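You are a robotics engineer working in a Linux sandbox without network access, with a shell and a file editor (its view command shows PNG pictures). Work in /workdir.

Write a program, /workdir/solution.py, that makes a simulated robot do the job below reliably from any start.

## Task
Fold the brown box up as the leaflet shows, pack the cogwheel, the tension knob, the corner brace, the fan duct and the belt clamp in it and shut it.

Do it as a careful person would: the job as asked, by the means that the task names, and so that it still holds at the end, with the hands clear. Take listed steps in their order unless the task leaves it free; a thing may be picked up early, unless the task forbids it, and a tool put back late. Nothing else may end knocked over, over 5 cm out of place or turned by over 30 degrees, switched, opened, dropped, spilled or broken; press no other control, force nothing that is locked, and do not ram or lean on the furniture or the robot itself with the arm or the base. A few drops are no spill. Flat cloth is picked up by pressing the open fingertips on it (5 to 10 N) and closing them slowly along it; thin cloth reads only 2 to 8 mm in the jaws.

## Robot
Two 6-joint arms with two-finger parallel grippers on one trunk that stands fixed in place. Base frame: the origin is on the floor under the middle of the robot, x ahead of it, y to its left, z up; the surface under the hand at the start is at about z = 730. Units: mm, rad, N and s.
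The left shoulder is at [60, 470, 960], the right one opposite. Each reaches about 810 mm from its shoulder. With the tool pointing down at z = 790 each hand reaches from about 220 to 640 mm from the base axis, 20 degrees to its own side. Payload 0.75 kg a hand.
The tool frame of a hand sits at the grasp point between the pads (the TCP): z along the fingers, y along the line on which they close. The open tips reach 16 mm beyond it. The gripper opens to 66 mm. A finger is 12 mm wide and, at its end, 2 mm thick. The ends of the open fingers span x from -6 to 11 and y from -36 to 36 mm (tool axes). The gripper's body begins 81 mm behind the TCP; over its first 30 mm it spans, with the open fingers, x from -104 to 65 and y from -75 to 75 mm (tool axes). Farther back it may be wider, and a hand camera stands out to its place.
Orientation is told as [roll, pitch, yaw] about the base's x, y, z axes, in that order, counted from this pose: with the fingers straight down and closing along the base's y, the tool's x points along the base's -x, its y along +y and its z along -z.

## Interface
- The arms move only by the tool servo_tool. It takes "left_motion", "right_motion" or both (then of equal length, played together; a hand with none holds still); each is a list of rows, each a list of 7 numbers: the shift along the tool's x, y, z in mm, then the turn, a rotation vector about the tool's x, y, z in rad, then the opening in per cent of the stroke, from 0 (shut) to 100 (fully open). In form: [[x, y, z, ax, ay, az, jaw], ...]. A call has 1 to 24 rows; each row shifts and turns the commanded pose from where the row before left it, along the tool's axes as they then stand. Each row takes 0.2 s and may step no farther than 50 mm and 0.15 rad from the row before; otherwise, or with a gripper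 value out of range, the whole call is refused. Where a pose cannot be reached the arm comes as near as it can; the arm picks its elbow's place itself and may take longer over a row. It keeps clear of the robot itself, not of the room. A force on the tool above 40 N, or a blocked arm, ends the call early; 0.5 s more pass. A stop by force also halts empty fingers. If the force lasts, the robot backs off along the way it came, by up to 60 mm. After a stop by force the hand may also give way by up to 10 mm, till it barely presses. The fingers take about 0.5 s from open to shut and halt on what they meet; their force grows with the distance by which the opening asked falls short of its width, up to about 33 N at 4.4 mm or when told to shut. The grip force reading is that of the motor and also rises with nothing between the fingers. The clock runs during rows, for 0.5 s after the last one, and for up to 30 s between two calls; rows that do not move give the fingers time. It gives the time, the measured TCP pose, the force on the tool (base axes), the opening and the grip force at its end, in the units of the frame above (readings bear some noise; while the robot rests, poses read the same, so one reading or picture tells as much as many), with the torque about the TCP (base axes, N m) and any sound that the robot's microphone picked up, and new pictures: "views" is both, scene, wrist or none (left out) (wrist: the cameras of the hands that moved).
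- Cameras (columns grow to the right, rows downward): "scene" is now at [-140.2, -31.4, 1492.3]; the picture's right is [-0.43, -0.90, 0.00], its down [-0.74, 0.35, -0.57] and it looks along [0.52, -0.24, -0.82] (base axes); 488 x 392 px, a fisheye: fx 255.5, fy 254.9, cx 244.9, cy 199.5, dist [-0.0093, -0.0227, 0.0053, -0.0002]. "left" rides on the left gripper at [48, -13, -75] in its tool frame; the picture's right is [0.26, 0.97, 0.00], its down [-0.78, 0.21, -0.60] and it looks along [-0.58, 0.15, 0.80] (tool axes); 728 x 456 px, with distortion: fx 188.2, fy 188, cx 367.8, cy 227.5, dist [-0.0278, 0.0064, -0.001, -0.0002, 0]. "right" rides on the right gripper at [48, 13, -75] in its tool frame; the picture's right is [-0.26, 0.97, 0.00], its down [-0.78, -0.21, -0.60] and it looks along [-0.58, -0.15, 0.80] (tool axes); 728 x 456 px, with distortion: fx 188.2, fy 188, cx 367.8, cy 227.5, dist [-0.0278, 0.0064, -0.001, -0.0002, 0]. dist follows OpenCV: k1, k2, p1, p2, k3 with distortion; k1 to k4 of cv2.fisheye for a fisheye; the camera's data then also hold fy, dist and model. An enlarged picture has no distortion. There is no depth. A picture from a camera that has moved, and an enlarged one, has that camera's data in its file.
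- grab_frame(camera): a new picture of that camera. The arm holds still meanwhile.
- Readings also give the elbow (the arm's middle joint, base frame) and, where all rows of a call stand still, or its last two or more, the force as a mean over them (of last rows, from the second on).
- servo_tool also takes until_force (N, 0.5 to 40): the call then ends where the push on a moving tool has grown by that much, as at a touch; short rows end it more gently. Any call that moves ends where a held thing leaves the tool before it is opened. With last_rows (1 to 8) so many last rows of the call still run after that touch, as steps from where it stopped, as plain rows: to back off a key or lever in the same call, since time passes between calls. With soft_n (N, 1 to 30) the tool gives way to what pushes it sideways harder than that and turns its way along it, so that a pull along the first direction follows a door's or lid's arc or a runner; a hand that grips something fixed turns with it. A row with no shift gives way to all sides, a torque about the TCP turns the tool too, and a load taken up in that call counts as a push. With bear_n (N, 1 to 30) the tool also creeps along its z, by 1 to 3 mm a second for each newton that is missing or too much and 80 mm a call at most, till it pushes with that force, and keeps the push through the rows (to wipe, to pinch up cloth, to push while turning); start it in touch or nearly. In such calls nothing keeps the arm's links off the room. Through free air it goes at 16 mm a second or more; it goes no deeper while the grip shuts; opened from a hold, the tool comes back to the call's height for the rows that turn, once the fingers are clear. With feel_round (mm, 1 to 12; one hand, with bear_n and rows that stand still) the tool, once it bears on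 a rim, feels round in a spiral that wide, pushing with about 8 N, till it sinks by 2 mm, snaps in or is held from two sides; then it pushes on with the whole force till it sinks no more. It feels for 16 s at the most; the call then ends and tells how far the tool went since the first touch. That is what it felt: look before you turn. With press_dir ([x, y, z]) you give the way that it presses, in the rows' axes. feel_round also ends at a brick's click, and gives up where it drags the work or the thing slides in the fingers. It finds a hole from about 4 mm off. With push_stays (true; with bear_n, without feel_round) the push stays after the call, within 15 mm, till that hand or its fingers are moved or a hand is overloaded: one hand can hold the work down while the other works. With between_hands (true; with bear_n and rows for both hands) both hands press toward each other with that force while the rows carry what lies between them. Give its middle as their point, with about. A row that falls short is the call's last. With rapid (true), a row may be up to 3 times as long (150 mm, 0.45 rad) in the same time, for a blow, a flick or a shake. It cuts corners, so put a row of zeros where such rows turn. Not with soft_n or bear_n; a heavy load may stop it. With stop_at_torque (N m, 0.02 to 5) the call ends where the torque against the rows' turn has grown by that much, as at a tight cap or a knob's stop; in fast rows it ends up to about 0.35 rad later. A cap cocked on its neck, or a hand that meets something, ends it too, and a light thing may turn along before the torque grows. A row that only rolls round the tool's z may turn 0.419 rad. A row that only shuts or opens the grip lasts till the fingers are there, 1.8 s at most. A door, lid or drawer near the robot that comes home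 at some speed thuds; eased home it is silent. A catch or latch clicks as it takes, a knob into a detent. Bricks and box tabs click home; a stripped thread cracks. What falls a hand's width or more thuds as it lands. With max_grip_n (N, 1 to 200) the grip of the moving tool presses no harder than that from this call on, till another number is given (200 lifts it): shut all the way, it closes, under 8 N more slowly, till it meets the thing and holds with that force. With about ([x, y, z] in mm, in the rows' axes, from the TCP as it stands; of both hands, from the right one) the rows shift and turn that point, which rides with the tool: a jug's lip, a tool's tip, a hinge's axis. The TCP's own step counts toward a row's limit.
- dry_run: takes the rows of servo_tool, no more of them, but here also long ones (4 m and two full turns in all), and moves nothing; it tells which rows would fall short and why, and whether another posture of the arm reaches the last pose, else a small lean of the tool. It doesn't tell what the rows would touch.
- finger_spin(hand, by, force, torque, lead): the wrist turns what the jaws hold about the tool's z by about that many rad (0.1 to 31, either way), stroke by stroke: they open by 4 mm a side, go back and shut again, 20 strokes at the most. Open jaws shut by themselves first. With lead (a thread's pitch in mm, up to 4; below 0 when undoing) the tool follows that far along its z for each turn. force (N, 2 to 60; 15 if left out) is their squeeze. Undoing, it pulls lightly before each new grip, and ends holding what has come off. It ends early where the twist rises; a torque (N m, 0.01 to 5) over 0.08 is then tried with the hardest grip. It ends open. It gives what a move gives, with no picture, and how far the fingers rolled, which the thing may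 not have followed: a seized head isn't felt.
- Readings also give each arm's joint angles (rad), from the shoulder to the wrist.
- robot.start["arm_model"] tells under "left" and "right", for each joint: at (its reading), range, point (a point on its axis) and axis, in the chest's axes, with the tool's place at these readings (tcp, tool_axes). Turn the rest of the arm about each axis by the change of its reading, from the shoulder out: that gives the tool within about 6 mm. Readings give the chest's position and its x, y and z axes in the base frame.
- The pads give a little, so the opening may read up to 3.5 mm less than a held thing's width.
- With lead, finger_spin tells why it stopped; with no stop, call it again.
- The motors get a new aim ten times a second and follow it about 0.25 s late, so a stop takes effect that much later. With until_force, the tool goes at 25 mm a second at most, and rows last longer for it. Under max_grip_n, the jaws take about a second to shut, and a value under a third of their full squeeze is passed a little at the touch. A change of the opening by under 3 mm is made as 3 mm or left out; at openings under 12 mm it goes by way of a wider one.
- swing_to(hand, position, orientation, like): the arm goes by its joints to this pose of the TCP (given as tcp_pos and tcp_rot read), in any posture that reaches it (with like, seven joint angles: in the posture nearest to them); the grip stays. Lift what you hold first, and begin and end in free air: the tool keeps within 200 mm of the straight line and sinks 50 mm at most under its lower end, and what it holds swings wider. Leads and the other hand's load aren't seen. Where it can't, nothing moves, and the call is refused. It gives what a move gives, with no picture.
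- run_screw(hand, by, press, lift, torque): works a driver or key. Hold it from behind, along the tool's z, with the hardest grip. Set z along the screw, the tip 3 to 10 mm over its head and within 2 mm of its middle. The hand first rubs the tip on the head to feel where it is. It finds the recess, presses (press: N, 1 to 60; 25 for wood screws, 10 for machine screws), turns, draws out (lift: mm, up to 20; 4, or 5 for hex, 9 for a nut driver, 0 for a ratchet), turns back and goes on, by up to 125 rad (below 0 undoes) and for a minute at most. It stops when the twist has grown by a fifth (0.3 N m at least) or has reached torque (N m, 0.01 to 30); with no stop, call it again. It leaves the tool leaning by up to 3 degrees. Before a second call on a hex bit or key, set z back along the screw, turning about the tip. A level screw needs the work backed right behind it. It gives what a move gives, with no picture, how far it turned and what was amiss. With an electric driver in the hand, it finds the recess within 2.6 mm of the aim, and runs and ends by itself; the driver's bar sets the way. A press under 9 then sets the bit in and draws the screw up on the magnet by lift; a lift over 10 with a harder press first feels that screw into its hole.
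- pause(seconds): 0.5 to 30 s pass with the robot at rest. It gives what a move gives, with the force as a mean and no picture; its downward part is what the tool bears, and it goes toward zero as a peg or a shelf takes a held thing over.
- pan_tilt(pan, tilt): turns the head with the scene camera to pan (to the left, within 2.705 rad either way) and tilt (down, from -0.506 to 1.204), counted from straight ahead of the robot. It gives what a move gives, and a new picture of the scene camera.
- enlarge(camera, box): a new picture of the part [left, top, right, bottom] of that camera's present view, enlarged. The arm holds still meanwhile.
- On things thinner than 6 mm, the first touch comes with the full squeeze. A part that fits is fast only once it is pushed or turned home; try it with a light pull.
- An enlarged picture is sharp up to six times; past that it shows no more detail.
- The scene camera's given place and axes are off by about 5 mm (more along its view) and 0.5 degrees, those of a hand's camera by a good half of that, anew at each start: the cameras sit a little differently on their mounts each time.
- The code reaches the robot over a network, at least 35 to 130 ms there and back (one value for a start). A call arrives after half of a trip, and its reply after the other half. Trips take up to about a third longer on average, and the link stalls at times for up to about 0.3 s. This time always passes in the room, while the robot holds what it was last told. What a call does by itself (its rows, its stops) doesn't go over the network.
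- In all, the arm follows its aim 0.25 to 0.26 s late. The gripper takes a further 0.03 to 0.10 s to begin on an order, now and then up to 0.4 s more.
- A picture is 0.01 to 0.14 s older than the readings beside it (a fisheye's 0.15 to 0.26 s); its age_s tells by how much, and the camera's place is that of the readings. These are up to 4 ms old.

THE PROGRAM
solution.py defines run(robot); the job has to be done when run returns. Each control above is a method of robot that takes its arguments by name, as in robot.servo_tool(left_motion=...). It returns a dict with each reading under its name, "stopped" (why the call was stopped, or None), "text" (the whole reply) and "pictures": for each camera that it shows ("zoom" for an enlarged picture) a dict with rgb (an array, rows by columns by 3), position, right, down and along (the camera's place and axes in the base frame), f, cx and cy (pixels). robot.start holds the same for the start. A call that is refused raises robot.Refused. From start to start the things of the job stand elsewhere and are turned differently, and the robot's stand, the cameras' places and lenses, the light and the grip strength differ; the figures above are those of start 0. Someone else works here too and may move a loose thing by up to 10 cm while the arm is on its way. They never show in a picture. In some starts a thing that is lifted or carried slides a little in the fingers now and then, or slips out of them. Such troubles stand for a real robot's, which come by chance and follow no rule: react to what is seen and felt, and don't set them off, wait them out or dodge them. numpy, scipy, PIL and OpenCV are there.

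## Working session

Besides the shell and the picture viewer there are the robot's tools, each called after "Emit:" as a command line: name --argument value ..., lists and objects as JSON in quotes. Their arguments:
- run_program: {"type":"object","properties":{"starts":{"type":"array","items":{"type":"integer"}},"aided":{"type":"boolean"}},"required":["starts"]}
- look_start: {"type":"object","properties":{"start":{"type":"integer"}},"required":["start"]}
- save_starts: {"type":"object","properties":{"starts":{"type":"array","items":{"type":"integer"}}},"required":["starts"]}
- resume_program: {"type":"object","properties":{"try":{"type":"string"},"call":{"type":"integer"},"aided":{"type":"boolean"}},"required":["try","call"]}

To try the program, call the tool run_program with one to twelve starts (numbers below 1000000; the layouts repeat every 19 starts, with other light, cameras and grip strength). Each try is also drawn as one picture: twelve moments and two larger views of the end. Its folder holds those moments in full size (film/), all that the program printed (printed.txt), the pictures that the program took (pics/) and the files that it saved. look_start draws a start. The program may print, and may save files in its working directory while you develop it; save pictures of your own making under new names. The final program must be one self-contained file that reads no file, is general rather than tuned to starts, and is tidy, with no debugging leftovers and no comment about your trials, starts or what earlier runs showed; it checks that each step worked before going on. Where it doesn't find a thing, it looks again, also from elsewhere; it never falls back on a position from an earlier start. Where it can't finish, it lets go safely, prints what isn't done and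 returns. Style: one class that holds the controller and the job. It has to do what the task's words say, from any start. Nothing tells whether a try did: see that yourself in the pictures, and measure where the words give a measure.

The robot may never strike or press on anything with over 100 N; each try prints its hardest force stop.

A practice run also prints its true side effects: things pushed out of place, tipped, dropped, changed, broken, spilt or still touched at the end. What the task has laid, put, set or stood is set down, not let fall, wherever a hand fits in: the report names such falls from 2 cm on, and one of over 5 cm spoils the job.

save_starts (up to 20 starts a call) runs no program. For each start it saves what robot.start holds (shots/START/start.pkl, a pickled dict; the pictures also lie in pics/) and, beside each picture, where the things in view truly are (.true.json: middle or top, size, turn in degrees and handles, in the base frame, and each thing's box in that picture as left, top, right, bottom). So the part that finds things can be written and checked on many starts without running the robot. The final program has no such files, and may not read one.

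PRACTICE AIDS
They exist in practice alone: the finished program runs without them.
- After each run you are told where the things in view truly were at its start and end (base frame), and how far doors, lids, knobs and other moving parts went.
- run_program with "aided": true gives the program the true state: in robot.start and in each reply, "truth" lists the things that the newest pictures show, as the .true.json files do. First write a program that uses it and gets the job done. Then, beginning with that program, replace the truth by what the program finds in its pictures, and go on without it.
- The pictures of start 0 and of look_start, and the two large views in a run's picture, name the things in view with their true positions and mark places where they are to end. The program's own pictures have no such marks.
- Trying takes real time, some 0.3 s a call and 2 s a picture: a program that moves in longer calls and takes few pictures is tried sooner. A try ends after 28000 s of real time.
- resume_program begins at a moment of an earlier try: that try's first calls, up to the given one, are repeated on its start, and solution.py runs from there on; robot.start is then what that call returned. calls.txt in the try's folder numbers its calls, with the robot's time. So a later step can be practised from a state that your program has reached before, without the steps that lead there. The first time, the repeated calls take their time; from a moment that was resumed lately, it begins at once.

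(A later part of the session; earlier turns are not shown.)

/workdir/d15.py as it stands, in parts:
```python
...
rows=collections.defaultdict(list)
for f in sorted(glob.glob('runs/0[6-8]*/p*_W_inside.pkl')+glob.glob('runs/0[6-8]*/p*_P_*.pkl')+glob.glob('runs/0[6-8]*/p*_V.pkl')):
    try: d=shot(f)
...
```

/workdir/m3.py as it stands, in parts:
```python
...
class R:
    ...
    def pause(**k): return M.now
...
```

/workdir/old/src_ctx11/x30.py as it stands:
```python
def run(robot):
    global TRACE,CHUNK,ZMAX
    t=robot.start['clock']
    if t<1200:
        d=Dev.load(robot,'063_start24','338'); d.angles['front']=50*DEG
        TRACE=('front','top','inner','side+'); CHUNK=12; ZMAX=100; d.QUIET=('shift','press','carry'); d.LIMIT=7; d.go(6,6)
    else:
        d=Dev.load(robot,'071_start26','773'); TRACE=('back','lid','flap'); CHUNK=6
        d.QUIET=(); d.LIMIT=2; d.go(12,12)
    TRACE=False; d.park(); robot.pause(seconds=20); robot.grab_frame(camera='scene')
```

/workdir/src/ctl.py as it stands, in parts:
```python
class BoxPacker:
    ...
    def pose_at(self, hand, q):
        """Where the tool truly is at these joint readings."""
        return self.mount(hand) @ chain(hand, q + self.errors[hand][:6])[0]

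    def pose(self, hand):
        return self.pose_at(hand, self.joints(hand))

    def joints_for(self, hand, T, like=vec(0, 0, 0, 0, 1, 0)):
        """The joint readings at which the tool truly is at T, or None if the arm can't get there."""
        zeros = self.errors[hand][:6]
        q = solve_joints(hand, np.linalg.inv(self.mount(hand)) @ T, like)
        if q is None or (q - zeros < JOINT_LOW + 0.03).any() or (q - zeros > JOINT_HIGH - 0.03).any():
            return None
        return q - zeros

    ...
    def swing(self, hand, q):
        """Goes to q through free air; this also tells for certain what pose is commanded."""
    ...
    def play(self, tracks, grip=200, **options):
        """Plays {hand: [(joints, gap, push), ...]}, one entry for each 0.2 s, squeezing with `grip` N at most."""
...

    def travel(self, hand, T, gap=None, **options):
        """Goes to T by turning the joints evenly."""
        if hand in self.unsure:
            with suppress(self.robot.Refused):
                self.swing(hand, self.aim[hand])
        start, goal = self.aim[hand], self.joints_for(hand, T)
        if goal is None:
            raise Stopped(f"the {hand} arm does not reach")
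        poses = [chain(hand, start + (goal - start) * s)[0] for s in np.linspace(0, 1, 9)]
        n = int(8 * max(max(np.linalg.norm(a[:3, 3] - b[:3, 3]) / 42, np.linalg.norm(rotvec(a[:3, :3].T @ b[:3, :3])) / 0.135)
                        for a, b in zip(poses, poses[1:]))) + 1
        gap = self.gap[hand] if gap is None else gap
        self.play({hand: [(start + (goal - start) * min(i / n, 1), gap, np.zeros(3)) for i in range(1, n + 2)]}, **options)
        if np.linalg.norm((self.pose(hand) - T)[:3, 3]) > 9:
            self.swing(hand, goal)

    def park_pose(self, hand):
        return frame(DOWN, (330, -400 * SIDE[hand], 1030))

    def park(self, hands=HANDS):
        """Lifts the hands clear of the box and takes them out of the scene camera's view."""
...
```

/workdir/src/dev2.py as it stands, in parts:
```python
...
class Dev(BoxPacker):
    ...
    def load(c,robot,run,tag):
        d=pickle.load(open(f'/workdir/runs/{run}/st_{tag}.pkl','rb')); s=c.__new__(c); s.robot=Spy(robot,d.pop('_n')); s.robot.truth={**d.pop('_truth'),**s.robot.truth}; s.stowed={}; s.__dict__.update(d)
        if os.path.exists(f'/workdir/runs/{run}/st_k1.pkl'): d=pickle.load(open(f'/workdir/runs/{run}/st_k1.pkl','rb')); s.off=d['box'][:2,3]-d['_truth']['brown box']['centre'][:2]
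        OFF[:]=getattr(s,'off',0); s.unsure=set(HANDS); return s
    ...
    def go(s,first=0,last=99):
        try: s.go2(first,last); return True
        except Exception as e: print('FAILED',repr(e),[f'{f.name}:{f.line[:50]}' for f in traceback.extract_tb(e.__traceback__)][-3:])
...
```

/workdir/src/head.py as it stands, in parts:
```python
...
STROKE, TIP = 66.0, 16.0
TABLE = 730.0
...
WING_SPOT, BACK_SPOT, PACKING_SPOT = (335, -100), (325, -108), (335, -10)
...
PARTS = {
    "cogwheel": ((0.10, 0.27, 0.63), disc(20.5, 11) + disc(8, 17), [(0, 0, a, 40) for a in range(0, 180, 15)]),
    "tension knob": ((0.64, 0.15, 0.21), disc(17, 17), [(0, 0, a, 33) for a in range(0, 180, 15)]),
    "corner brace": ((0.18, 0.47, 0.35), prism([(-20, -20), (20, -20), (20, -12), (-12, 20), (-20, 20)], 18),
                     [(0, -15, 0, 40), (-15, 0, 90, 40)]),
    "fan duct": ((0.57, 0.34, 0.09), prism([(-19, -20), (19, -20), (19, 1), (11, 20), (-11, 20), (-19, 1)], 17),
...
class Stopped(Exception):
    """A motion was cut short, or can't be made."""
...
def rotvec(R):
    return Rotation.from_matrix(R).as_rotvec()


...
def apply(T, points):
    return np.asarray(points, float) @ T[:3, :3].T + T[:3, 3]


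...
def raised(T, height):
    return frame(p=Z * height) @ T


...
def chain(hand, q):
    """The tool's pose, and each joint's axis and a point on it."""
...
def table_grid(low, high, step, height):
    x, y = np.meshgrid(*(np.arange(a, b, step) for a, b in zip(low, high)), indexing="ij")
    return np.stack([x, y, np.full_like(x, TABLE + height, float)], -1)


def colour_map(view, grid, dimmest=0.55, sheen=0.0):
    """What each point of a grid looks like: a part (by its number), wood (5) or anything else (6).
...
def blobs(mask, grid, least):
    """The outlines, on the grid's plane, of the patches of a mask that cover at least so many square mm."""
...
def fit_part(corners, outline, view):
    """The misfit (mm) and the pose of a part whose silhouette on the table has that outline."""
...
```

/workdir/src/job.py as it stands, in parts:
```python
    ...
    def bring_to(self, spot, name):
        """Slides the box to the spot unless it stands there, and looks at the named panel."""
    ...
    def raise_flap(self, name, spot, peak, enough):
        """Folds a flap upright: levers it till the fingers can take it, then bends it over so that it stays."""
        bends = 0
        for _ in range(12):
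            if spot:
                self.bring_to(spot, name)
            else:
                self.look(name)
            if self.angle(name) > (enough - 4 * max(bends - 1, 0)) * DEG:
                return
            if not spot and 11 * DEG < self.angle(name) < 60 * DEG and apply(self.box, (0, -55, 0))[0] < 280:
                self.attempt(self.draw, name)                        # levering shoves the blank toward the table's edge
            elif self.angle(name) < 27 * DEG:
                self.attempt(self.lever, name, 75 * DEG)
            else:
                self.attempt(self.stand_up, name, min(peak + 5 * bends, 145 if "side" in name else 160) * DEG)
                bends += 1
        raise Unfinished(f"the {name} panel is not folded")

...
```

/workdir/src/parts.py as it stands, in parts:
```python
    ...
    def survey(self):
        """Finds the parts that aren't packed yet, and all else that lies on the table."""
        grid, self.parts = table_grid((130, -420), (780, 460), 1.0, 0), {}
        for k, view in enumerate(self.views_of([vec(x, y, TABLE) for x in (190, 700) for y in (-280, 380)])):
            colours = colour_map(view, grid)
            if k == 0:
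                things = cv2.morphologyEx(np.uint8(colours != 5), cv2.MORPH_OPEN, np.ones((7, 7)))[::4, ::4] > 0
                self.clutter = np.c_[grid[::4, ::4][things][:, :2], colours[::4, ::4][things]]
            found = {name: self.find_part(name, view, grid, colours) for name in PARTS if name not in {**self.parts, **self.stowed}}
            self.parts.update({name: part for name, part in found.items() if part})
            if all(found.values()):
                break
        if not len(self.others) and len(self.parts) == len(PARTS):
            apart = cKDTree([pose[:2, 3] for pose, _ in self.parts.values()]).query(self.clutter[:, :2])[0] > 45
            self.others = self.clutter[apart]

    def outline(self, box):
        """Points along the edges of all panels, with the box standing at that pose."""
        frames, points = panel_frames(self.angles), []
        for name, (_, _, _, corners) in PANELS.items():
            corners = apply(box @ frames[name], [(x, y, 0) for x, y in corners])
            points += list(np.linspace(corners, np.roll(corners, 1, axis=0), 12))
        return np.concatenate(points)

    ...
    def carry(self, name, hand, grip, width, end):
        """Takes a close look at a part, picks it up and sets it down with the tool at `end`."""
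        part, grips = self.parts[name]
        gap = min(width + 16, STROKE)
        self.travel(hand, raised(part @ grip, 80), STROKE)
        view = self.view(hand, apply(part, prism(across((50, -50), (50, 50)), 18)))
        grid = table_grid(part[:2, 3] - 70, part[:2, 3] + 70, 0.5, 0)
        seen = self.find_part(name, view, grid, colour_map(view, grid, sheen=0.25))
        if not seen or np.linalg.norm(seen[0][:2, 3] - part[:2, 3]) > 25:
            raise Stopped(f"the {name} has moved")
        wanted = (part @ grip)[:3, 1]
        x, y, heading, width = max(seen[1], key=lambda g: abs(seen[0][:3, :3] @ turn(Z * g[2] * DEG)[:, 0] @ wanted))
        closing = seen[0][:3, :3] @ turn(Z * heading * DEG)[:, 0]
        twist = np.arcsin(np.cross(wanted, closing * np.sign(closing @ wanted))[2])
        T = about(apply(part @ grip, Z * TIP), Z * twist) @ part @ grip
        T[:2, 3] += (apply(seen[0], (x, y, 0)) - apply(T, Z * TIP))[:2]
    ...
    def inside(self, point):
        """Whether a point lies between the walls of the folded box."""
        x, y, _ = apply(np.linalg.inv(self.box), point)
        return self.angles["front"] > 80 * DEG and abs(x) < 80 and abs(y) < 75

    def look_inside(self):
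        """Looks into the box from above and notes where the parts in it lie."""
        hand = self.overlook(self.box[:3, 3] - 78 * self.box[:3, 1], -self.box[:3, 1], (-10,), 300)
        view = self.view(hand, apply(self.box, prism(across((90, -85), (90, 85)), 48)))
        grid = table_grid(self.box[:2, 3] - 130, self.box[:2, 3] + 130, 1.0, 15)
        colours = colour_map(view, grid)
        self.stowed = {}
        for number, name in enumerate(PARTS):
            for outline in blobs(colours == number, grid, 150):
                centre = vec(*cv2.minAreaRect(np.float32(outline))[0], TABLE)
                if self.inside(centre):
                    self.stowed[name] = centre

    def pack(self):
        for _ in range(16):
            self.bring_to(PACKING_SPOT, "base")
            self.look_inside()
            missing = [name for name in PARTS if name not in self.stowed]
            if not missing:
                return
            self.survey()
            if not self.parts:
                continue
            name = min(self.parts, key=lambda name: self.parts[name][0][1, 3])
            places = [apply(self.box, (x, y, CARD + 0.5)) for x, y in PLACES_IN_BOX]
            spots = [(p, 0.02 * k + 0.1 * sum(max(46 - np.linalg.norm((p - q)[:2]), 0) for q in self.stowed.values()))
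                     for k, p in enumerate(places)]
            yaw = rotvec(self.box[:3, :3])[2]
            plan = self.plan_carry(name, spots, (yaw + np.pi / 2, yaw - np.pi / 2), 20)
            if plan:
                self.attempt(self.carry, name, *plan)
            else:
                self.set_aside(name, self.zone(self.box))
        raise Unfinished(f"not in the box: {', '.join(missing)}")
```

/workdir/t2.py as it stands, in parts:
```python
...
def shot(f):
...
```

```bash
cd /workdir; cat > lgs <<'E'
#!/bin/bash
# very compact log
./lg "$@" | grep -v "^[a-z ]*:  (.*tilt" | python3 -c "
import sys,re
t=sys.stdin.read()
t=re.sub(r' tilt \d+ w \d+ from [^\]]*\]\n[a-z ]+: +(\(\S+\)|none)( block)? \(array\([^)]*\), *\S+ \S+\)',lambda m:' '+('NONE' if m[1]=='none' else '')+(m[2] or ''),t)
t=re.sub(r'\(\d+,-?\d+,-?\d+\.\d\) \[','[',t); t=re.sub(r'> \d+ ','>',t); t=re.sub(r' \(call \d+\)','',t); t=t.replace(' []','').replace('  ',' ')
t=re.sub(r'(STOP \w+) [^\[>]*(\[\(.*?in )?',r'\1 ',t); t=re.sub(r'== (\d+) [a-z\x27 ]+',r'\1: ',t)
t=re.sub(r'>lever \S+','>L',t); t=re.sub(r'>stand_up \S+','>U',t); t=re.sub(r'>turn_ear \S+ ear','>E',t); t=t.replace('>shift','>s').replace('>carry ','>c ').replace(' hand):','):')
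print(t)
"
E
chmod +x lgs; for s in 20 22 23 27; do ./lgs 084_start$s 6 6; done;  for s in 28 30 31 32; do ./lgs 084_start$s 0 11 | cut -c1-700; done
```

```text
##### 084_start20 
6: >s [0,0,1] >L [1,0,1]true[0,0,7] >L >s [0,4,9]true[0,0,16] >lift_front >c corner brace left >s [55,0,3]true[47,1,18] >bend_top [54,58,36] >roll_front !! 460 (left): 43 N STOP roll_front [51,58,38]true[52,57,33] >roll_front :: 499 ['heard: click, click'] [88,91,89]true[89,80,99] >press [88,94,86]

##### 084_start22 
6: >c fan duct left >s [53,0,1]true[49,1,11] q [76,91,60] >bend_top [52,85,41]true[53,52,11] >roll_front !! 501 (left): 40 N STOP roll_front [55,58,35]true[53,39,55] >roll_front :: 542 ['heard: click, click'] [89,87,92]true[90,79,100] >press [89,90,91]true[89,94,85]

##### 084_start23 
6: >s [1,0,0] >L [1,0,2]true[0,0,9] >L >s [3,6,7]true[0,0,19] >lift_front >c belt clamp left >s [50,4,10]true[47,1,21] >bend_top [56,44,38]true[53,57,21] >roll_front STOP roll_front [55,58,37] >roll_front STOP roll_front [51,72,29]true[53,57,43] >roll_front :: 527 ['heard: click, click'] [87,92,89]true[89,81,98] >press [90,90,89]true[89,81,98]

##### 084_start27 
6: >s [1,0,1] >L [2,0,1]true[0,0,12] >L [2,2,18]true[0,1,26] >lift_front >c tension knob left >s [42,9,20]true[44,1,27] >bend_top [53,58,35]true[52,57,30] >roll_front STOP roll_front [50,72,31]true[52,57,42] >roll_front STOP roll_front [50,72,33]true[52,57,44] >roll_front STOP roll_front [50,72,35]true[52,57,46] >roll_front STOP roll_front >s [50,72,36]true[52,57,47] >roll_front STOP roll_front [50,72,38]true[52,57,49] >roll_front STOP roll_front [50,72,40]true[52,57,50] >roll_front STOP roll_front [52,72,39]true[52,57,51] >roll_front :: 664 ['heard: click, click'] >s [88,94,86]true[89,81,98] >press [89,93,86]

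##### 084_start28 
0: [ 1.7 -0.9] (382,-226,16.2)
1: >c cogwheel left 
2: [0] >L [11]true[18] >L [28] >U [83]
3: >s [4]true[0] >L [10] >L [24] >L [46] >U [89]
4: >s [-1] >E+ >s [81] [-15] >E- ?? locate 214 q 0.20 moved 73 (305,-142,1.6) ?? locate 214 q 1.10 moved 69 (305,-225,-31.1) >s [59] >E- >s [79]
5: [-2] >E+ [92] [1] >E- [90]
6: >c belt clamp left >s [54,0,4]true[49,1,11] >bend_top [54,58,36] >roll_front :: 427 ['heard: click, click'] [90,80,99] >press [89,93,86]
7: >s [3] >L [5]true[10] >L >s [23] >L >s [38]true[42] >U [78] q [97,58] >U [94]
8: >s [5]true[0] >L [3] >L [3] >L [4]true[0] >L !! 629 (right): 42 N STOP lever >s [16] >L [33] >U [89]
9: [2] >L [2] >L [2] >L [22] >L >s [50] >U [72]
10: >s [0,0] >raise_back [32,0]
11: >s >c corner brace right 

##### 084_start30 
0: [-3.2 -1.3] (348,-157,-7.7)
1: 
2: [0] >L [20] >L [29] >U [83]
3: >c tension knob left >s [3] >L [19] >L [34] >U [89]
4: >s [0] >E+ [88] [-13] >E- >s [81]
5: [-2] >E+ [93] [-13] >E- [88]
6: >c fan duct left >s [54,0,1]true[48,1,13] >bend_top [51,58,31]true[53,58,25] >roll_front STOP roll_front [50,72,28]true[53,58,36] >roll_front STOP roll_front [50,72,33]true[53,58,43] >roll_front STOP roll_front [51,72,33]true[53,58,45] >roll_front STOP roll_front [53,72,36]true[53,58,47] >roll_front STOP roll_front [53,72,38]true[53,58,50] >roll_front STOP roll_front [53,72,42]true[53,58,54] >roll_front :: 567 ['heard: click, click'] [89,90,89]true[89,81,98] >press [89,96,83] q [91,55,80]
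7: >s [4]true[0] >L >s [17] >L [32] >U >s [94]
8: >s [3] >L [18] >L [37] >U >s [94]
9: [2] >L [21] >L >s [37] >U [73]
10: >s [0,0] >raise_back [33,1]
11: >s err(1,-3,-0.6) >c corner brace left 

##### 084_start31 
0: [ 3.6 -0.3] (320,-167,-16.4)
1: 
2: [0] >L [12] >L [26] >L [47] >draw side+ ?? locate 84 q 1.05 moved 50 (331,-170,-19.5) [43] >U [85]
3: >s [2] >L [19] >L [31] >U [84]
4: >s [-1] >E+ >s [83] [-2] >E- >s [85]
5: [-2] >E+ [91] [-3] >E- [91]
6: >c corner brace left >s [0,0,1] >L [2,0,1]true[0,0,6] >L >s [4,0,5]true[0,1,14] >lift_front >s [54,0,8]true[48,3,16] >bend_top [52,85,37]true[53,54,16] >roll_front !! 424 (left): 40 N STOP roll_front [51,72,26]true[53,48,49] >roll_front !! 461 (left): 44 N STOP roll_front [51,72,27]true[53,48,49] >roll_front :: 497 ['heard: click, click'] [90,90,88]true[90,80,99] >press [89,96,84]
7: >s [4]true[0] >L [17] >L >s [32] >U [91]
8: >s [4]true[0] >L [9]true[13] >L !! 628 (right): 57 N STOP lever [(at(end, style)[0], self.now[hand + "_width [33]true[37] >U [79] >U [92]
9: [0] >L [21] >L >s [37] >U [73]
10: >s [0,0] >raise_back [33,0]
11: >s >c fan duct left 

##### 084_start32 
0: [-0.8 2.5] (321,-256,-2.2)
1: >c fan duct left 
2: [4]true[0] >L [17] >L [30] >U [86]
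3: >s [0] >L [15]true[19] >L >s [33] >U [83]
4: >s [-8] >E+ >s [81] [1] >E- >s [86]
5: [-11] >E+ [91] [0] >E- [88]
6: >c tension knob left >s [54,0,1]true[49,1,10] >bend_top !! 424 (left): 42 N STOP bend_top [self.over_front(tip, np.interp(swept, (20 [52,91,37]true[53,52,10] >roll_front !! 463 (left): 40 N STOP roll_front [54,58,36]true[53,52,38] >roll_front :: 502 ['heard: click, click'] [89,94,86]true[89,80,99] >press [89,99,81]true[89,93,86]
7: >s [0] >L [14] >L >s [29] >U [90]
8: >s [0] >L [0] >L !! 632 pause stopped (right): 46 N [17] >L !! 649 (right): 40 N STOP lever [27] >U [89]
9: [0] >L >s [18] >L [33] >U [74]
10: >s [0,0] >raise_back [32,0]
11: >s >c cogwheel right FAILED Unfinished('not in the box: cogwheel, corner brace, fan duct, belt clamp') ['attempt:step(*args)', 'told:try: f()', 'pack:raise Unfinished(f"not in the box: {\', \'.join(miss']
```

```bash
cd /workdir; cat src/x30.py; cat mk2.sh; ./lg 084_start30 6 6 | cut -c1-1500; ./lg 084_start27 6 6 | cut -c1-900;  ls runs/084_start30 | grep st_ | tr '\n' ' '
```

```text
def run(robot):
    global TRACE,CHUNK,ZMAX,FULL
    t=robot.start['clock']
    if t<1200:
        d=Dev.load(robot,'063_start24','338'); d.angles['front']=50*DEG
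        TRACE=('front','top','inner','side+'); CHUNK=12; ZMAX=100; d.QUIET=('shift','press','carry'); d.LIMIT=4; d.go(6,6)
    else:
        d=Dev.load(robot,'071_start26','773'); TRACE=('back','lid','flap'); CHUNK=7
        d.QUIET=(); d.LIMIT=2; d.go(12,12)
    TRACE=False; d.park(); robot.pause(seconds=20); robot.grab_frame(camera='scene')
#!/bin/bash
# usage: mk2.sh SECONDS xN.py
./mk.sh $1 head.py match.py ctl.py see.py look.py find.py parts.py fold.py roll.py lid.py job.py dev2.py $2
##### 084_start30 
== 6 the front wall (call 237) > 240 carry fan duct left tilt 0 w 40 from (367,85,46.0) to [400. 200. 751.]
fan duct:  (367,86,46.0) (array([366.8,  86.7]), 46.0, 0) > 254 shift (333,-130,0.0) [0,0,1] > 265 lever inner (332,-143,0.6) [2,4,4]true[0,0,11] > 284 lift_front > 301 carry tension knob left tilt 0 w 33 from (303,158,-54.0) to [320. 260. 751.]
tension knob:  (302,159,-78.0) (array([301.8, 159.7]), 165.0, 0) > 315 shift (332,-12,0.0) [54,0,1]true[48,1,13] > 327 bend_top (329,-12,-0.4) [51,58,31]true[53,58,25] > 358 roll_front STOP roll_front self.sweep_inner() the inner wall does not close (329,-12,-0.7) [50,72,28]true[53,58,36] > 391 roll_front STOP roll_front self.sweep_inner() the inner wall does not close (329,-12,-1.0) [50,72,33]true[53,58,43] > 422 roll_front STOP roll_front self.sweep_inner() the inner wall does not close (328,-12,-0.9) [51,72,33]true[53,58,45] > 452 roll_front STOP roll_front self.sweep_inner() the inner wall does not close (328,-10,-1.0) [53,72,36]true[53,58,47] > 482 roll_front STOP roll_front self.sweep_inner() the inner wall does not close (328,-10,-0.8) [53,72,38]true[53,58,50] > 512 roll_front STOP roll_front self.sweep_inner() the inner wall does not close (327,-9,-1.0) [53,72,42]true[53,58,54] > 542 roll_front :: 567 ['heard: click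, click'] (325,-13,-1.9) [89,90,89]true[89,81,98] > 579 press (324,-13,-2.0) [89,96,83] q [91,55,80]
##### 084_start27 
== 6 the front wall (call 305) > 308 shift (330,-130,-0.4) [1,0,1] > 319 lever inner (330,-143,0.0) [2,0,1]true[0,0,12] > 338 lever inner (328,-150,0.4) [2,2,18]true[0,1,26] > 358 lift_front > 375 carry tension knob left tilt 0 w 33 from (280,149,50.0) to [420. 220. 751.]
tension knob:  (279,150,-132.0) (array([279.5, 147.1]), -123.0, 0) > 389 shift (332,-10,0.0) [42,9,20]true[44,1,27] > 401 bend_top (327,-8,0.1) [53,58,35]true[52,57,30] > 430 roll_front STOP roll_front self.sweep_inner() the inner wall does not close (322,-9,0.3) [50,72,31]true[52,57,42] > 464 roll_front STOP roll_front self.sweep_inner() the inner wall does not close (318,-10,-0.0) [50,72,33]true[52,57,44] > 492 roll_front STOP roll_front self.sweep_inner() the inner wall does not close (316,-11,-0.1) [50,72,35]true[52,57,46] > 521 roll_front STOP roll_front self.sweep_inner() the inner wall does not close > 545 shift (332,-2,-0.3) [50,72,36]true[52,57,47] > 557 roll_front STOP roll_front self.sweep_inner() the inner wall does not close (327,-3,0.4) [50,72,38]true[52,57,49] > 587 roll_front STOP roll_front self.sweep_inner() the inner wall does not close (324,-4,0.4) [50,72,40]true[52,5
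st_102.pkl st_119.pkl st_136.pkl st_154.pkl st_163.pkl st_180.pkl st_193.pkl st_206.pkl st_223.pkl st_240.pkl st_254.pkl st_265.pkl st_27.pkl st_284.pkl st_301.pkl st_315.pkl st_327.pkl st_358.pkl st_391.pkl st_422.pkl st_44.pkl st_452.pkl st_482.pkl st_512.pkl st_542.pkl st_579.pkl st_593.pkl st_602.pkl st_61.pkl st_618.pkl st_627.pkl st_644.pkl st_658.pkl st_670.pkl st_679.pkl st_696.pkl st_713.pkl st_726.pkl st_739.pkl st_756.pkl st_772.pkl st_781.pkl st_79.pkl st_796.pkl st_805.pkl st_824.pkl st_835.pkl st_851.pkl st_867.pkl st_883.pkl st_899.pkl st_917.pkl st_93.pkl st_k0.pkl st_k1.pkl st_k10.pkl st_k11.pkl st_k12.pkl st_k13.pkl st_k2.pkl st_k3.pkl st_k4.pkl st_k5.pkl st_k6.pkl st_k7.pkl st_k8.pkl st_k9.pkl 
```

```bash
cd /workdir; python3 - <<'E'
p='src/ctl.py'; s=open(p).read()
old=s[s.index("    def travel("):s.index("    def park_pose")]
new='''    def over_lid(self, hand, q):
        """The joint angles q or, if the raised lid is in the hand's way there, those of a pose above it."""
        T, edges = self.pose_at(hand, q), self.outline(self.box)
        x, y, z = (edges[edges[:, 2] > TABLE + 70] - apply(T, Z * TIP)).T
        lift = max(z + 30 - 1.2 * np.maximum(np.hypot(x, y) - 55, 0), default=0)
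        higher = self.joints_for(hand, raised(T, lift), q) if lift > 0 else None
        return q if higher is None else higher

    def travel(self, hand, T, gap=None, **options):
        """Goes to T by turning the joints evenly."""
        if hand in self.unsure:
            with suppress(self.robot.Refused):
                self.swing(hand, self.aim[hand])
        start, goal = self.aim[hand], self.joints_for(hand, T)
        if goal is None:
            raise Stopped(f"the {hand} arm does not reach")
        poses = [chain(hand, start + (goal - start) * s)[0] for s in np.linspace(0, 1, 9)]
        n = int(8 * max(max(np.linalg.norm(a[:3, 3] - b[:3, 3]) / 42, np.linalg.norm(rotvec(a[:3, :3].T @ b[:3, :3])) / 0.135)
                        for a, b in zip(poses, poses[1:]))) + 1
        path = [self.over_lid(hand, start + (goal - start) * i / n) for i in range(1, n)] + [goal] * 2
        self.play({hand: [(q, self.gap[hand] if gap is None else gap, np.zeros(3)) for q in path]}, **options)
        if np.linalg.norm((self.pose(hand) - T)[:3, 3]) > 9:
            self.swing(hand, goal)

'''
s=s.replace(old,new); open(p,'w').write(s)

p='src/parts.py'; s=open(p).read()
s=s.replace("colour_map(view, grid, sheen=0.25)","colour_map(view, grid, sheen=0.5)")
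s=s.replace("""        colours = colour_map(view, grid)
        self.stowed = {}""","""        colours = colour_map(view, grid, sheen=0.5)
        self.stowed = {}""")
s=s.replace("""            colours = colour_map(view, grid)
            if k == 0:""","""            colours = colour_map(view, grid, sheen=0.25 * (k > 0))
            if k == 0:""")
s=s.replace("blobs(colours == number, grid, 150)","blobs(colours == number, grid, 200)")
old=s[s.index("    def pack(self):"):s.index("            name = min(self.parts, key=lambda name: self.parts[name][0][1, 3])")]
new='''    def pack(self):
        for _ in range(16):
            self.bring_to(PACKING_SPOT, "base")
            self.look_inside()
            if len(self.stowed) < len(PARTS):
                self.survey()
                self.stowed.update({name: pose[:3, 3] for name, (pose, _) in self.parts.items() if self.inside(pose[:3, 3])})
            missing = [name for name in PARTS if name not in self.stowed]
            if not missing:
                return
            loose = [name for name in missing if name in self.parts]
            if not loose:
                continue
'''
s=s.replace(old,new).replace("name = min(self.parts, key=lambda name: self.parts[name][0][1, 3])","name = min(loose, key=lambda name: self.parts[name][0][1, 3])")
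open(p,'w').write(s)

p='src/job.py'; s=open(p).read()
s=s.replace("""        bends = 0
        for _ in range(12):""","""        bends = 0
        for _ in range(18):""")
open(p,'w').write(s)
E
cat > d17.py <<'E'
from t2 import *
res={0.25:[],0.5:[]}
for f in sorted(glob.glob('runs/0[6-8]*/p*_P_*.pkl')):
    d=shot(f); view=d['view']; n=d['name']; t=d['truth'].get(n)
    if t is None or n not in d['fresh']: continue
    c=np.array(t['centre'],float); c[:2]+=d['off']; grid=table_grid(c[:2]-70,c[:2]+70,.5,0)
    for sh in res:
        col=colour_map(view,grid,sheen=sh); fits=[fit_part(np.array(PARTS[n][1]),o,view) for o in blobs(col==list(PARTS).index(n),grid,300)]
        b=min(fits,key=lambda f:f[0]) if fits else None
        res[sh].append((round(float(b[0]),1),round(float(np.linalg.norm(b[1][:2,3]-c[:2])),1),n,d['id']) if b else (99,99,n,d['id']))
for sh,r in res.items():
    r=[x for x in r if not(x[3].startswith('084/20') and x[0]==99)]
    print(sh,len(r),np.percentile([x[0] for x in r],[50,90,99]),np.percentile([x[1] for x in r],[50,90,99]),sorted(r)[-5:],sorted(r,key=lambda x:x[1])[-4:])
E
python3 d17.py
cat > src/x32.py <<'E'
def run(robot):
    global TRACE,CHUNK,ZMAX,FULL
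    t=robot.start['clock']
    if t<1500:
        d=Dev.load(robot,'084_start30','358')
        TRACE=('front','top','inner','side+'); CHUNK=12; ZMAX=100; d.QUIET=('shift','press','carry'); d.LIMIT=1; d.go(6,6)
    else:
        d=Dev.load(robot,'084_start22','975'); TRACE=('back','lid','flap'); CHUNK=5
        d.QUIET=('shift',); d.LIMIT=3; d.go(12,12)
    TRACE=False; d.park(); robot.pause(seconds=20); robot.grab_frame(camera='scene')
E
./mk2.sh 2500 x32.py; sed -n 358p runs/084_start30/calls.txt
```

```text
0.25 138 [0.5 0.9 1.3] [1.1 2.3 3.1] [(1.2, 0.9, 'tension knob', '084/30/0081'), (1.2, 1.3, 'tension knob', '084/31/0814'), (1.2, 1.6, 'tension knob', '084/32/0789'), (1.3, 1.6, 'corner brace', '084/20/0372'), (1.8, 0.4, 'corner brace', '084/20/0783')] [(0.4, 2.8, 'corner brace', '084/32/0364'), (0.4, 3.0, 'fan duct', '084/32/0352'), (0.6, 3.1, 'fan duct', '084/27/1212'), (0.4, 3.4, 'belt clamp', '084/32/0805')]
0.5 138 [0.5 0.9 1.3] [1.1 2.3 3. ] [(1.2, 0.9, 'tension knob', '084/30/0081'), (1.2, 1.3, 'tension knob', '084/31/0814'), (1.2, 1.6, 'tension knob', '084/32/0789'), (1.3, 1.6, 'corner brace', '084/20/0372'), (1.8, 0.4, 'corner brace', '084/20/0783')] [(0.5, 2.8, 'fan duct', '084/27/1212'), (0.4, 2.8, 'corner brace', '084/32/0364'), (0.4, 3.1, 'fan duct', '084/32/0352'), (0.5, 3.3, 'belt clamp', '084/32/0805')]
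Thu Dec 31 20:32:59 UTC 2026
358 899.5 s enlarge
```

Emit:
resume_program --try "084_start30" --call 358 --aided true

```text
start 30: the program ran to its end; ended at 1009 s after 44 calls; force stops 0; side effects: none; picture: runs/085_start30/film.png
truly, at the start (base frame, mm): brown box middle [351.0, -156.0, 731.0], turned 172.0 degrees; cogwheel middle [500.0, 231.0, 738.0], turned -151.0 degrees; brown box inside top [351.0, -157.0, 733.0], turned 172.0 degrees; tension knob middle [248.0, 56.0, 738.0], turned -107.0 degrees; corner brace middle [581.0, 122.0, 739.0], turned 138.0 degrees; fan duct middle [370.0, 88.0, 738.0], turned 46.0 degrees; belt clamp middle [500.0, 161.0, 738.0], turned -88.0 degrees; brown box right front ear middle [257.0, -35.0, 731.0], turned to -0.0 degrees (shut 90.0, open 0.0); brown box front wall middle [365.0, -52.0, 731.0], turned to -0.0 degrees (shut 90.0, open 0.0); brown box right side middle [243.0, -141.0, 731.0], turned to -0.0 degrees (shut 90.0, open 0.0); brown box wall top middle [368.0, -27.0, 731.0], turned to -0.0 degrees (shut 90.0, open 0.0); brown box inner wall middle [372.0, -1.0, 731.0], turned to -0.0 degrees (shut 90.0, open 0.0); brown box right back ear middle [229.0, -244.0, 731.0], turned to 0.0 degrees (shut 90.0, open 0.0); brown box left front ear middle [473.0, -64.0, 731.0], turned to -0.0 degrees (shut 90.0, open 0.0); brown box back wall middle [337.0, -259.0, 731.0], turned to -0.0 degrees (shut 90.0, open 0.0); brown box left side middle [459.0, -170.0, 731.0], turned to 0.0 degrees (shut 90.0, open 0.0)
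truly, at the end (base frame, mm): brown box middle [331.0, -7.0, 731.0], turned 179.0 degrees; cogwheel middle [500.0, 231.0, 738.0], turned -151.0 degrees; brown box inside top [331.0, -9.0, 733.0], turned 179.0 degrees; tension knob middle [322.0, 263.0, 738.0], turned 153.0 degrees; corner brace middle [581.0, 122.0, 739.0], turned 138.0 degrees; fan duct middle [401.0, 205.0, 738.0], turned 150.0 degrees; belt clamp middle [500.0, 161.0, 738.0], turned -88.0 degrees; top bearing middle [325.0, 360.0, 735.0], turned -90.0 degrees; bed spacer middle [390.0, 425.0, 738.0], turned -90.0 degrees; bed spacer middle [390.0, 375.0, 738.0], turned -90.0 degrees; bed plate middle [315.0, 445.0, 734.0], turned -94.0 degrees; hand knob middle [265.0, 360.0, 739.0], turned -90.0 degrees; brown box lid flap middle [328.0, -305.0, 732.0], turned to 0.0 degrees (shut 90.0, open 0.0); bed spacer middle [390.0, 475.0, 738.0], turned -90.0 degrees; bed arm middle [482.0, 424.0, 744.0], turned -88.0 degrees; stepper driver middle [335.0, -585.0, 742.0], turned -81.0 degrees
truly, parts that move: brown box right front ear turns from 90 (shut) to 0 (open) degrees: -0 at the start, -27.9 to 143.9 on the way, 86.4 at the end; brown box front wall turns from 90 (shut) to 0 (open) degrees: -0 at the start, -0.1 to 91.6 on the way, 52.7 at the end; brown box right side turns from 90 (shut) to 0 (open) degrees: -0 at the start, -0 to 148.2 on the way, 88.8 at the end; brown box wall top turns from 90 (shut) to 0 (open) degrees: -0 at the start, -0 to 98 on the way, 57.5 at the end; brown box inner wall turns from 90 (shut) to 0 (open) degrees: -0 at the start, -0.2 to 65.6 on the way, 35.3 at the end; brown box right back ear turns from 90 (shut) to 0 (open) degrees: 0 at the start, -28.3 to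 149.3 on the way, 88.3 at the end; brown box left front ear turns from 90 (shut) to 0 (open) degrees: -0 at the start, -12.1 to 153.3 on the way, 89.3 at the end; brown box back wall turns from 90 (shut) to 0 (open) degrees: -0 at the start, -1.4 to 0.3 on the way, 0 at the end
```

Emit:
resume_program --try "084_start22" --call 975 --aided true

```text
start 22: the program ran to its end; ended at 2554 s after 60 calls; force stops 3, the hardest at 55 N; side effects: none; picture: runs/086_start22/film.png
truly, at the start (base frame, mm): brown box middle [299.0, -277.0, 731.0], turned 172.0 degrees; cogwheel middle [518.0, 119.0, 738.0], turned -20.0 degrees; brown box inside top [299.0, -279.0, 733.0], turned 172.0 degrees; tension knob middle [384.0, -2.0, 738.0], turned -79.0 degrees; corner brace middle [455.0, -47.0, 739.0], turned -99.0 degrees; fan duct middle [273.0, 85.0, 738.0], turned 72.0 degrees; belt clamp middle [398.0, 106.0, 738.0], turned -98.0 degrees; brown box left front ear middle [421.0, -186.0, 731.0], turned to -0.0 degrees (shut 90.0, open 0.0); brown box front wall middle [313.0, -174.0, 731.0], turned to -0.0 degrees (shut 90.0, open 0.0); brown box wall top middle [316.0, -148.0, 731.0], turned to -0.0 degrees (shut 90.0, open 0.0); brown box left side middle [407.0, -292.0, 731.0], turned to 0.0 degrees (shut 90.0, open 0.0); brown box inner wall middle [320.0, -123.0, 731.0], turned to -0.0 degrees (shut 90.0, open 0.0); brown box right front ear middle [205.0, -157.0, 731.0], turned to -0.0 degrees (shut 90.0, open 0.0); brown box right side middle [191.0, -262.0, 731.0], turned to -0.0 degrees (shut 90.0, open 0.0); bed spacer middle [340.0, 275.0, 738.0], turned -90.0 degrees; top bearing middle [275.0, 260.0, 735.0], turned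 -90.0 degrees
truly, at the end (base frame, mm): brown box middle [338.0, -17.0, 731.0], turned 179.0 degrees; cogwheel middle [288.0, -48.0, 741.0], turned 1.0 degrees; brown box inside top [338.0, -18.0, 733.0], turned 179.0 degrees; tension knob middle [384.0, -48.0, 741.0], turned 143.0 degrees; corner brace middle [289.0, 12.0, 742.0], turned 88.0 degrees; fan duct middle [334.0, -21.0, 741.0], turned 89.0 degrees; belt clamp middle [385.0, 12.0, 741.0], turned -1.0 degrees; bed spacer middle [340.0, 375.0, 738.0], turned -90.0 degrees; bed spacer middle [340.0, 325.0, 738.0], turned -90.0 degrees; bed plate middle [265.0, 345.0, 734.0], turned -94.0 degrees; lift base middle [360.0, 510.0, 755.0], turned -90.0 degrees; bed spacer middle [340.0, 275.0, 738.0], turned -90.0 degrees; bed arm middle [432.0, 324.0, 744.0], turned -88.0 degrees; top bearing middle [275.0, 260.0, 735.0], turned -90.0 degrees; top bridge middle [220.0, 510.0, 738.0], turned -88.0 degrees; hand knob middle [215.0, 260.0, 739.0], turned -90.0 degrees
truly, parts that move: brown box left front ear turns from 90 (shut) to 0 (open) degrees: -0 at the start, -6.7 to 151.7 on the way, 89.6 at the end; brown box front wall turns from 90 (shut) to 0 (open) degrees: -0 at the start, -0.1 to 91.8 on the way, 89.4 at the end; brown box wall top turns from 90 (shut) to 0 (open) degrees: -0 at the start, -0 to 93.9 on the way, 91.7 at the end; brown box left side turns from 90 (shut) to 0 (open) degrees: 0 at the start, 0 to 139.1 on the way, 89.5 at the end; brown box inner wall turns from 90 (shut) to 0 (open) degrees: -0 at the start, -0.1 to 108 on the way, 87.4 at the end; brown box right front ear turns from 90 (shut) to 0 (open) degrees: -0 at the start, -21.4 to 145.6 on the way, 89.6 at the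 end; brown box right side turns from 90 (shut) to 0 (open) degrees: -0 at the start, -0 to 145.5 on the way, 90.1 at the end; brown box back wall turns from 90 (shut) to 0 (open) degrees: -0 at the start, -1.2 to 90.6 on the way, 87.4 at the end
```

```bash
cd /workdir; cat runs/085_start30/log.txt | cut -c1-140; cat runs/086_start22/log.txt | cut -c1-170
```

```text
== 6 the front wall (call 358)
367 t916 inner (329,-11,-0.4) [51,58,32]true[53,58,25]
   > 367 roll_front 
     370r -41,25 w40 F-8,7 (329,-9,0.0) 53,58,25,85
     371r -41,24 w2 F3,11 (329,-8,0.0) 53,58,25,90
     373l 127,42|102,55 w28 F8,4 (328,-8,0.0) 53,58,25,90
     374l 91,43|52,54 w41 F10,2  79,70,27,90
     375l 95,37|55,46 w41 F7,5  75,79,34,90
     376l 95,36|55,45 w41 F9,5  75,80,35,90
     377l 94,35|55,44 w41 F11,5  75,80,35,90
     378l 91,31|47,39 w45 F10,4  81,82,35,90
     379l 91,30|47,37 w45 F11,5 (328,-8,-1.0) 82,82,38,90
     380l 90,29|46,36 w45 F0,6  82,82,39,90
     381l 91,27|47,34 w45 F-3,5  82,80,44,90
     382l 90,25|48,30 w42 F9,7  84,79,51,90
     383l 91,16|51,20 w40 F9,4  88,94,47,90
     384l 87,16|54,18 w33 F8,5  88,97,50,90
     385l 82,17|62,17 w20 F7,6  89,95,64,90
     386l 83,16|63,17 w20 F9,10  89,94,65,90
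     387l 82,17|63,17 w20 F11,15  89,94,66,90
   STOP roll_front self.sweep_inner() the inner wall does not close
399 t979 inner (328,-9,-0.6) [54,58,39]true[53,58,35]
FAILED Unfinished('limit') ['told:try: f()', 'fold_front:self.attempt(self.roll_front)', "attempt:if s.LIMIT<0: raise Unfinished('limit')"]
== 12 shutting the lid (call 975)
980 t2411 lid (334,-15,0.4) [29,5]
   > 980 close_lid 
     987r -285,61 w50 F0,4 (333,-14,1.0) 29,5,66
     988r -251,66 w50 F-1,-5  29,5,66
     989r -216,84 w50 F-2,-7  36,6,66
     990r -182,113 w50 F-2,-7 (333,-13,1.0) 47,9,66
     991r -147,126 w50 F-6,2  58,11,66
     992r -105,124 w50 F-7,2  74,14,66
     993r -88,96 w50 F1,4  84,14,66
     994r -97,57 w50 F-0,2  80,11,66
     995r -132,36 w50 F2,5  59,10,66
     996r -117,49 w50 F-3,-6  66,11,66
     997r -90,60 w50 F-9,4  87,10,66
     998r -85,72 w14 F-2,-6  90,10,66
     999r -72,96 w14 F-8,1  91,17,66
     1000r -62,95 w14 F-7,2  91,27,66
     1001r -58,97 w14 F-8,5  91,29,66
     1002r -56,99|-66,91 w14 F-6,3 (333,-12,1.0) 91,29,66
     1003r -52,99|-72,82 w27 F2,5  90,31,66
     1004r -39,82|-92,45 w65 F-8,5  90,52,66
     1005l 118,104 w50 F-6,-6  91,53,66
     1006r -40,71|-93,34 w65 F-8,6 (333,-9,1.0) 91,62,66
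     1007l 90,109 w50 F7,3  91,62,66
     1008l 74,91 w50 F9,5  90,63,89
     1009l 68,90 w50 F10,4 (333,-14,0.0) 85,74,87
     1010l 71,87 w50 F2,4 (333,-17,1.0) 85,74,79
     1011l 73,85 w50 F-1,4  85,75,75
     1012r -31,70|-85,33 w66 F-5,2 (333,-16,0.0) 85,75,77
     1013l 67,89 w50 F17,5 (332,-16,0.0) 85,74,100
     1014l 65,84 w50 F12,4  85,74,112
     1015l 64,84 w50 F8,3  85,74,114
     1016l 70,66 w50 F3,3 (333,-17,0.0) 86,80,118
     1016r -27,64|-84,36 w64 F-13,8  86,80,118
     1017l 72,48 w50 F7,11 (333,-18,0.0) 86,85,112
     1017r -26,58|-84,33 w63 F-9,6  86,85,112
     1018r -27,59|-85,36 w63 F-4,8  87,85,112
     1019l 120,91 w50 F-7,-6 (333,-16,-1.0) 87,86,90
     1020r -31,51|-91,30 w63 F-8,5  88,91,88
     1025r -50,118|-107,98 w60 F10,-4  88,95,85
     1026l 99,102 w50 F-8,-6  88,95,85
1031 t2525 lid (333,-17,-0.5) [90,90]true[88,95]
END cpu 14 {'front ear+': 90, 'front': 89, 'top': 92, 'side+': 90, 'inner': 87, 'front ear-': 90, 'side-': 90, 'back': 88, 'back ear+': 89, 'lid': 95, 'wing+': 90, 'back 
```

```bash
cd /workdir; for s in 20 22 31 32; do grep -B3 -A2 "left hand" runs/084_start$s/log.txt | grep -E ">|!!|STOP" | cut -c1-100; done; sed -n 436,464p runs/084_start20/calls.txt | awk '{printf "%s:%s:%s ", $1,$2,substr($4,1,3)}'; echo; sed -n 476,505p runs/084_start22/calls.txt | awk '{printf "%s:%s:%s ", $1,$2,substr($4,1,3)}'; echo;  sed -n 400,428p runs/084_start31/calls.txt | awk '{printf "%s:%s:%s ", $1,$2,substr($4,1,3)}'; echo;  sed -n 438,466p runs/084_start32/calls.txt | awk '{printf "%s:%s:%s ", $1,$2,substr($4,1,3)}'
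```

```text
   > 408 bend_top 
   > 440 roll_front 
   !! 460 servo_tool stopped in row 2 (left hand): the force on the tool passed its limit at 43 N (t
   STOP roll_front self.sweep_inner() 
   > 441 bend_top 
   > 475 roll_front 
   !! 501 servo_tool stopped in row 6 (left hand): the force on the tool passed its limit at 40 N (t
   STOP roll_front self.sweep_inner() 
   > 975 close_lid 
   !! 998 servo_tool stopped in row 9 (left hand): the force on the tool passed its limit at 45 N (t
   STOP close_lid self.tuck_flap() 
   > 369 bend_top 
   > 398 roll_front 
   !! 424 servo_tool stopped in row 5 (left hand): the force on the tool passed its limit at 40 N (t
   STOP roll_front self.sweep_inner() 
   > 438 roll_front 
   !! 461 servo_tool stopped in row 2 (left hand): the force on the tool passed its limit at 44 N (t
   STOP roll_front self.sweep_inner() 
   > 388 shift 
   > 400 bend_top 
   !! 424 servo_tool stopped in row 2 (left hand): the force on the tool passed its limit at 42 N (t
   STOP bend_top self.move("left", [self.over_front(tip, np.interp(swept, (20 
   > 437 roll_front 
   !! 463 servo_tool stopped in row 5 (left hand): the force on the tool passed its limit at 40 N (t
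   STOP roll_front self.sweep_inner() 
436:1088.5:ser 437:1088.6:enl 438:1092.3:ser 439:1095.7:ser 440:1095.8:enl 441:1106.6:ser 442:1107.4:ser 443:1109.0:ser 444:1111.2:ser 445:1113.8:ser 446:1115.0:ser 447:1117.2:ser 448:1118.2:ser 449:1119.2:ser 450:1120.2:ser 451:1121.5:ser 452:1122.8:ser 453:1123.8:ser 454:1124.9:ser 455:1125.9:ser 456:1126.9:ser 457:1128.0:ser 458:1129.0:ser 459:1130.0:ser 460:1131.1:ser 461:1133.3:ser 462:1134.9:ser 463:1136.5:ser 464:1137.3:ser 
476:1227.7:ser 477:1228.5:ser 478:1230.2:ser 479:1232.4:ser 480:1235.0:ser 481:1236.3:ser 482:1238.5:ser 483:1239.5:ser 484:1240.8:ser 485:1241.8:ser 486:1242.8:ser 487:1243.9:ser 488:1244.9:ser 489:1245.9:ser 490:1246.9:ser 491:1248.0:ser 492:1249.0:ser 493:1250.0:ser 494:1251.0:ser 495:1252.1:ser 496:1253.1:ser 497:1254.2:ser 498:1255.7:ser 499:1256.7:ser 500:1257.8:ser 501:1259.5:ser 502:1262.0:ser 503:1263.6:ser 504:1265.3:ser 505:1266.1:ser 
400:1028.1:ser 401:1029.7:ser 402:1031.9:ser 403:1034.5:ser 404:1035.6:ser 405:1038.3:ser 406:1039.3:ser 407:1040.5:ser 408:1041.5:ser 409:1042.6:ser 410:1043.5:ser 411:1044.5:ser 412:1045.5:ser 413:1046.5:ser 414:1047.5:ser 415:1048.4:ser 416:1049.4:ser 417:1050.4:ser 418:1051.4:ser 419:1052.4:ser 420:1053.3:ser 421:1054.3:ser 422:1055.3:ser 423:1056.3:ser 424:1057.8:ser 425:1060.2:ser 426:1061.8:ser 427:1063.4:ser 428:1064.2:ser 
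438:1048.1:ser 439:1048.9:ser 440:1050.6:ser 441:1053.4:ser 442:1056.3:ser 443:1057.5:ser 444:1060.3:ser 445:1061.3:ser 446:1062.6:ser 447:1063.6:ser 448:1064.7:ser 449:1065.7:ser 450:1066.7:ser 451:1067.8:ser 452:1068.8:ser 453:1069.9:ser 454:1071.4:ser 455:1072.5:ser 456:1073.5:ser 457:1074.5:ser 458:1075.6:ser 459:1076.6:ser 460:1078.2:ser 461:1079.2:ser 462:1080.3:ser 463:1081.7:ser 464:1084.2:ser 465:1085.8:ser 466:1087.5:ser 
```

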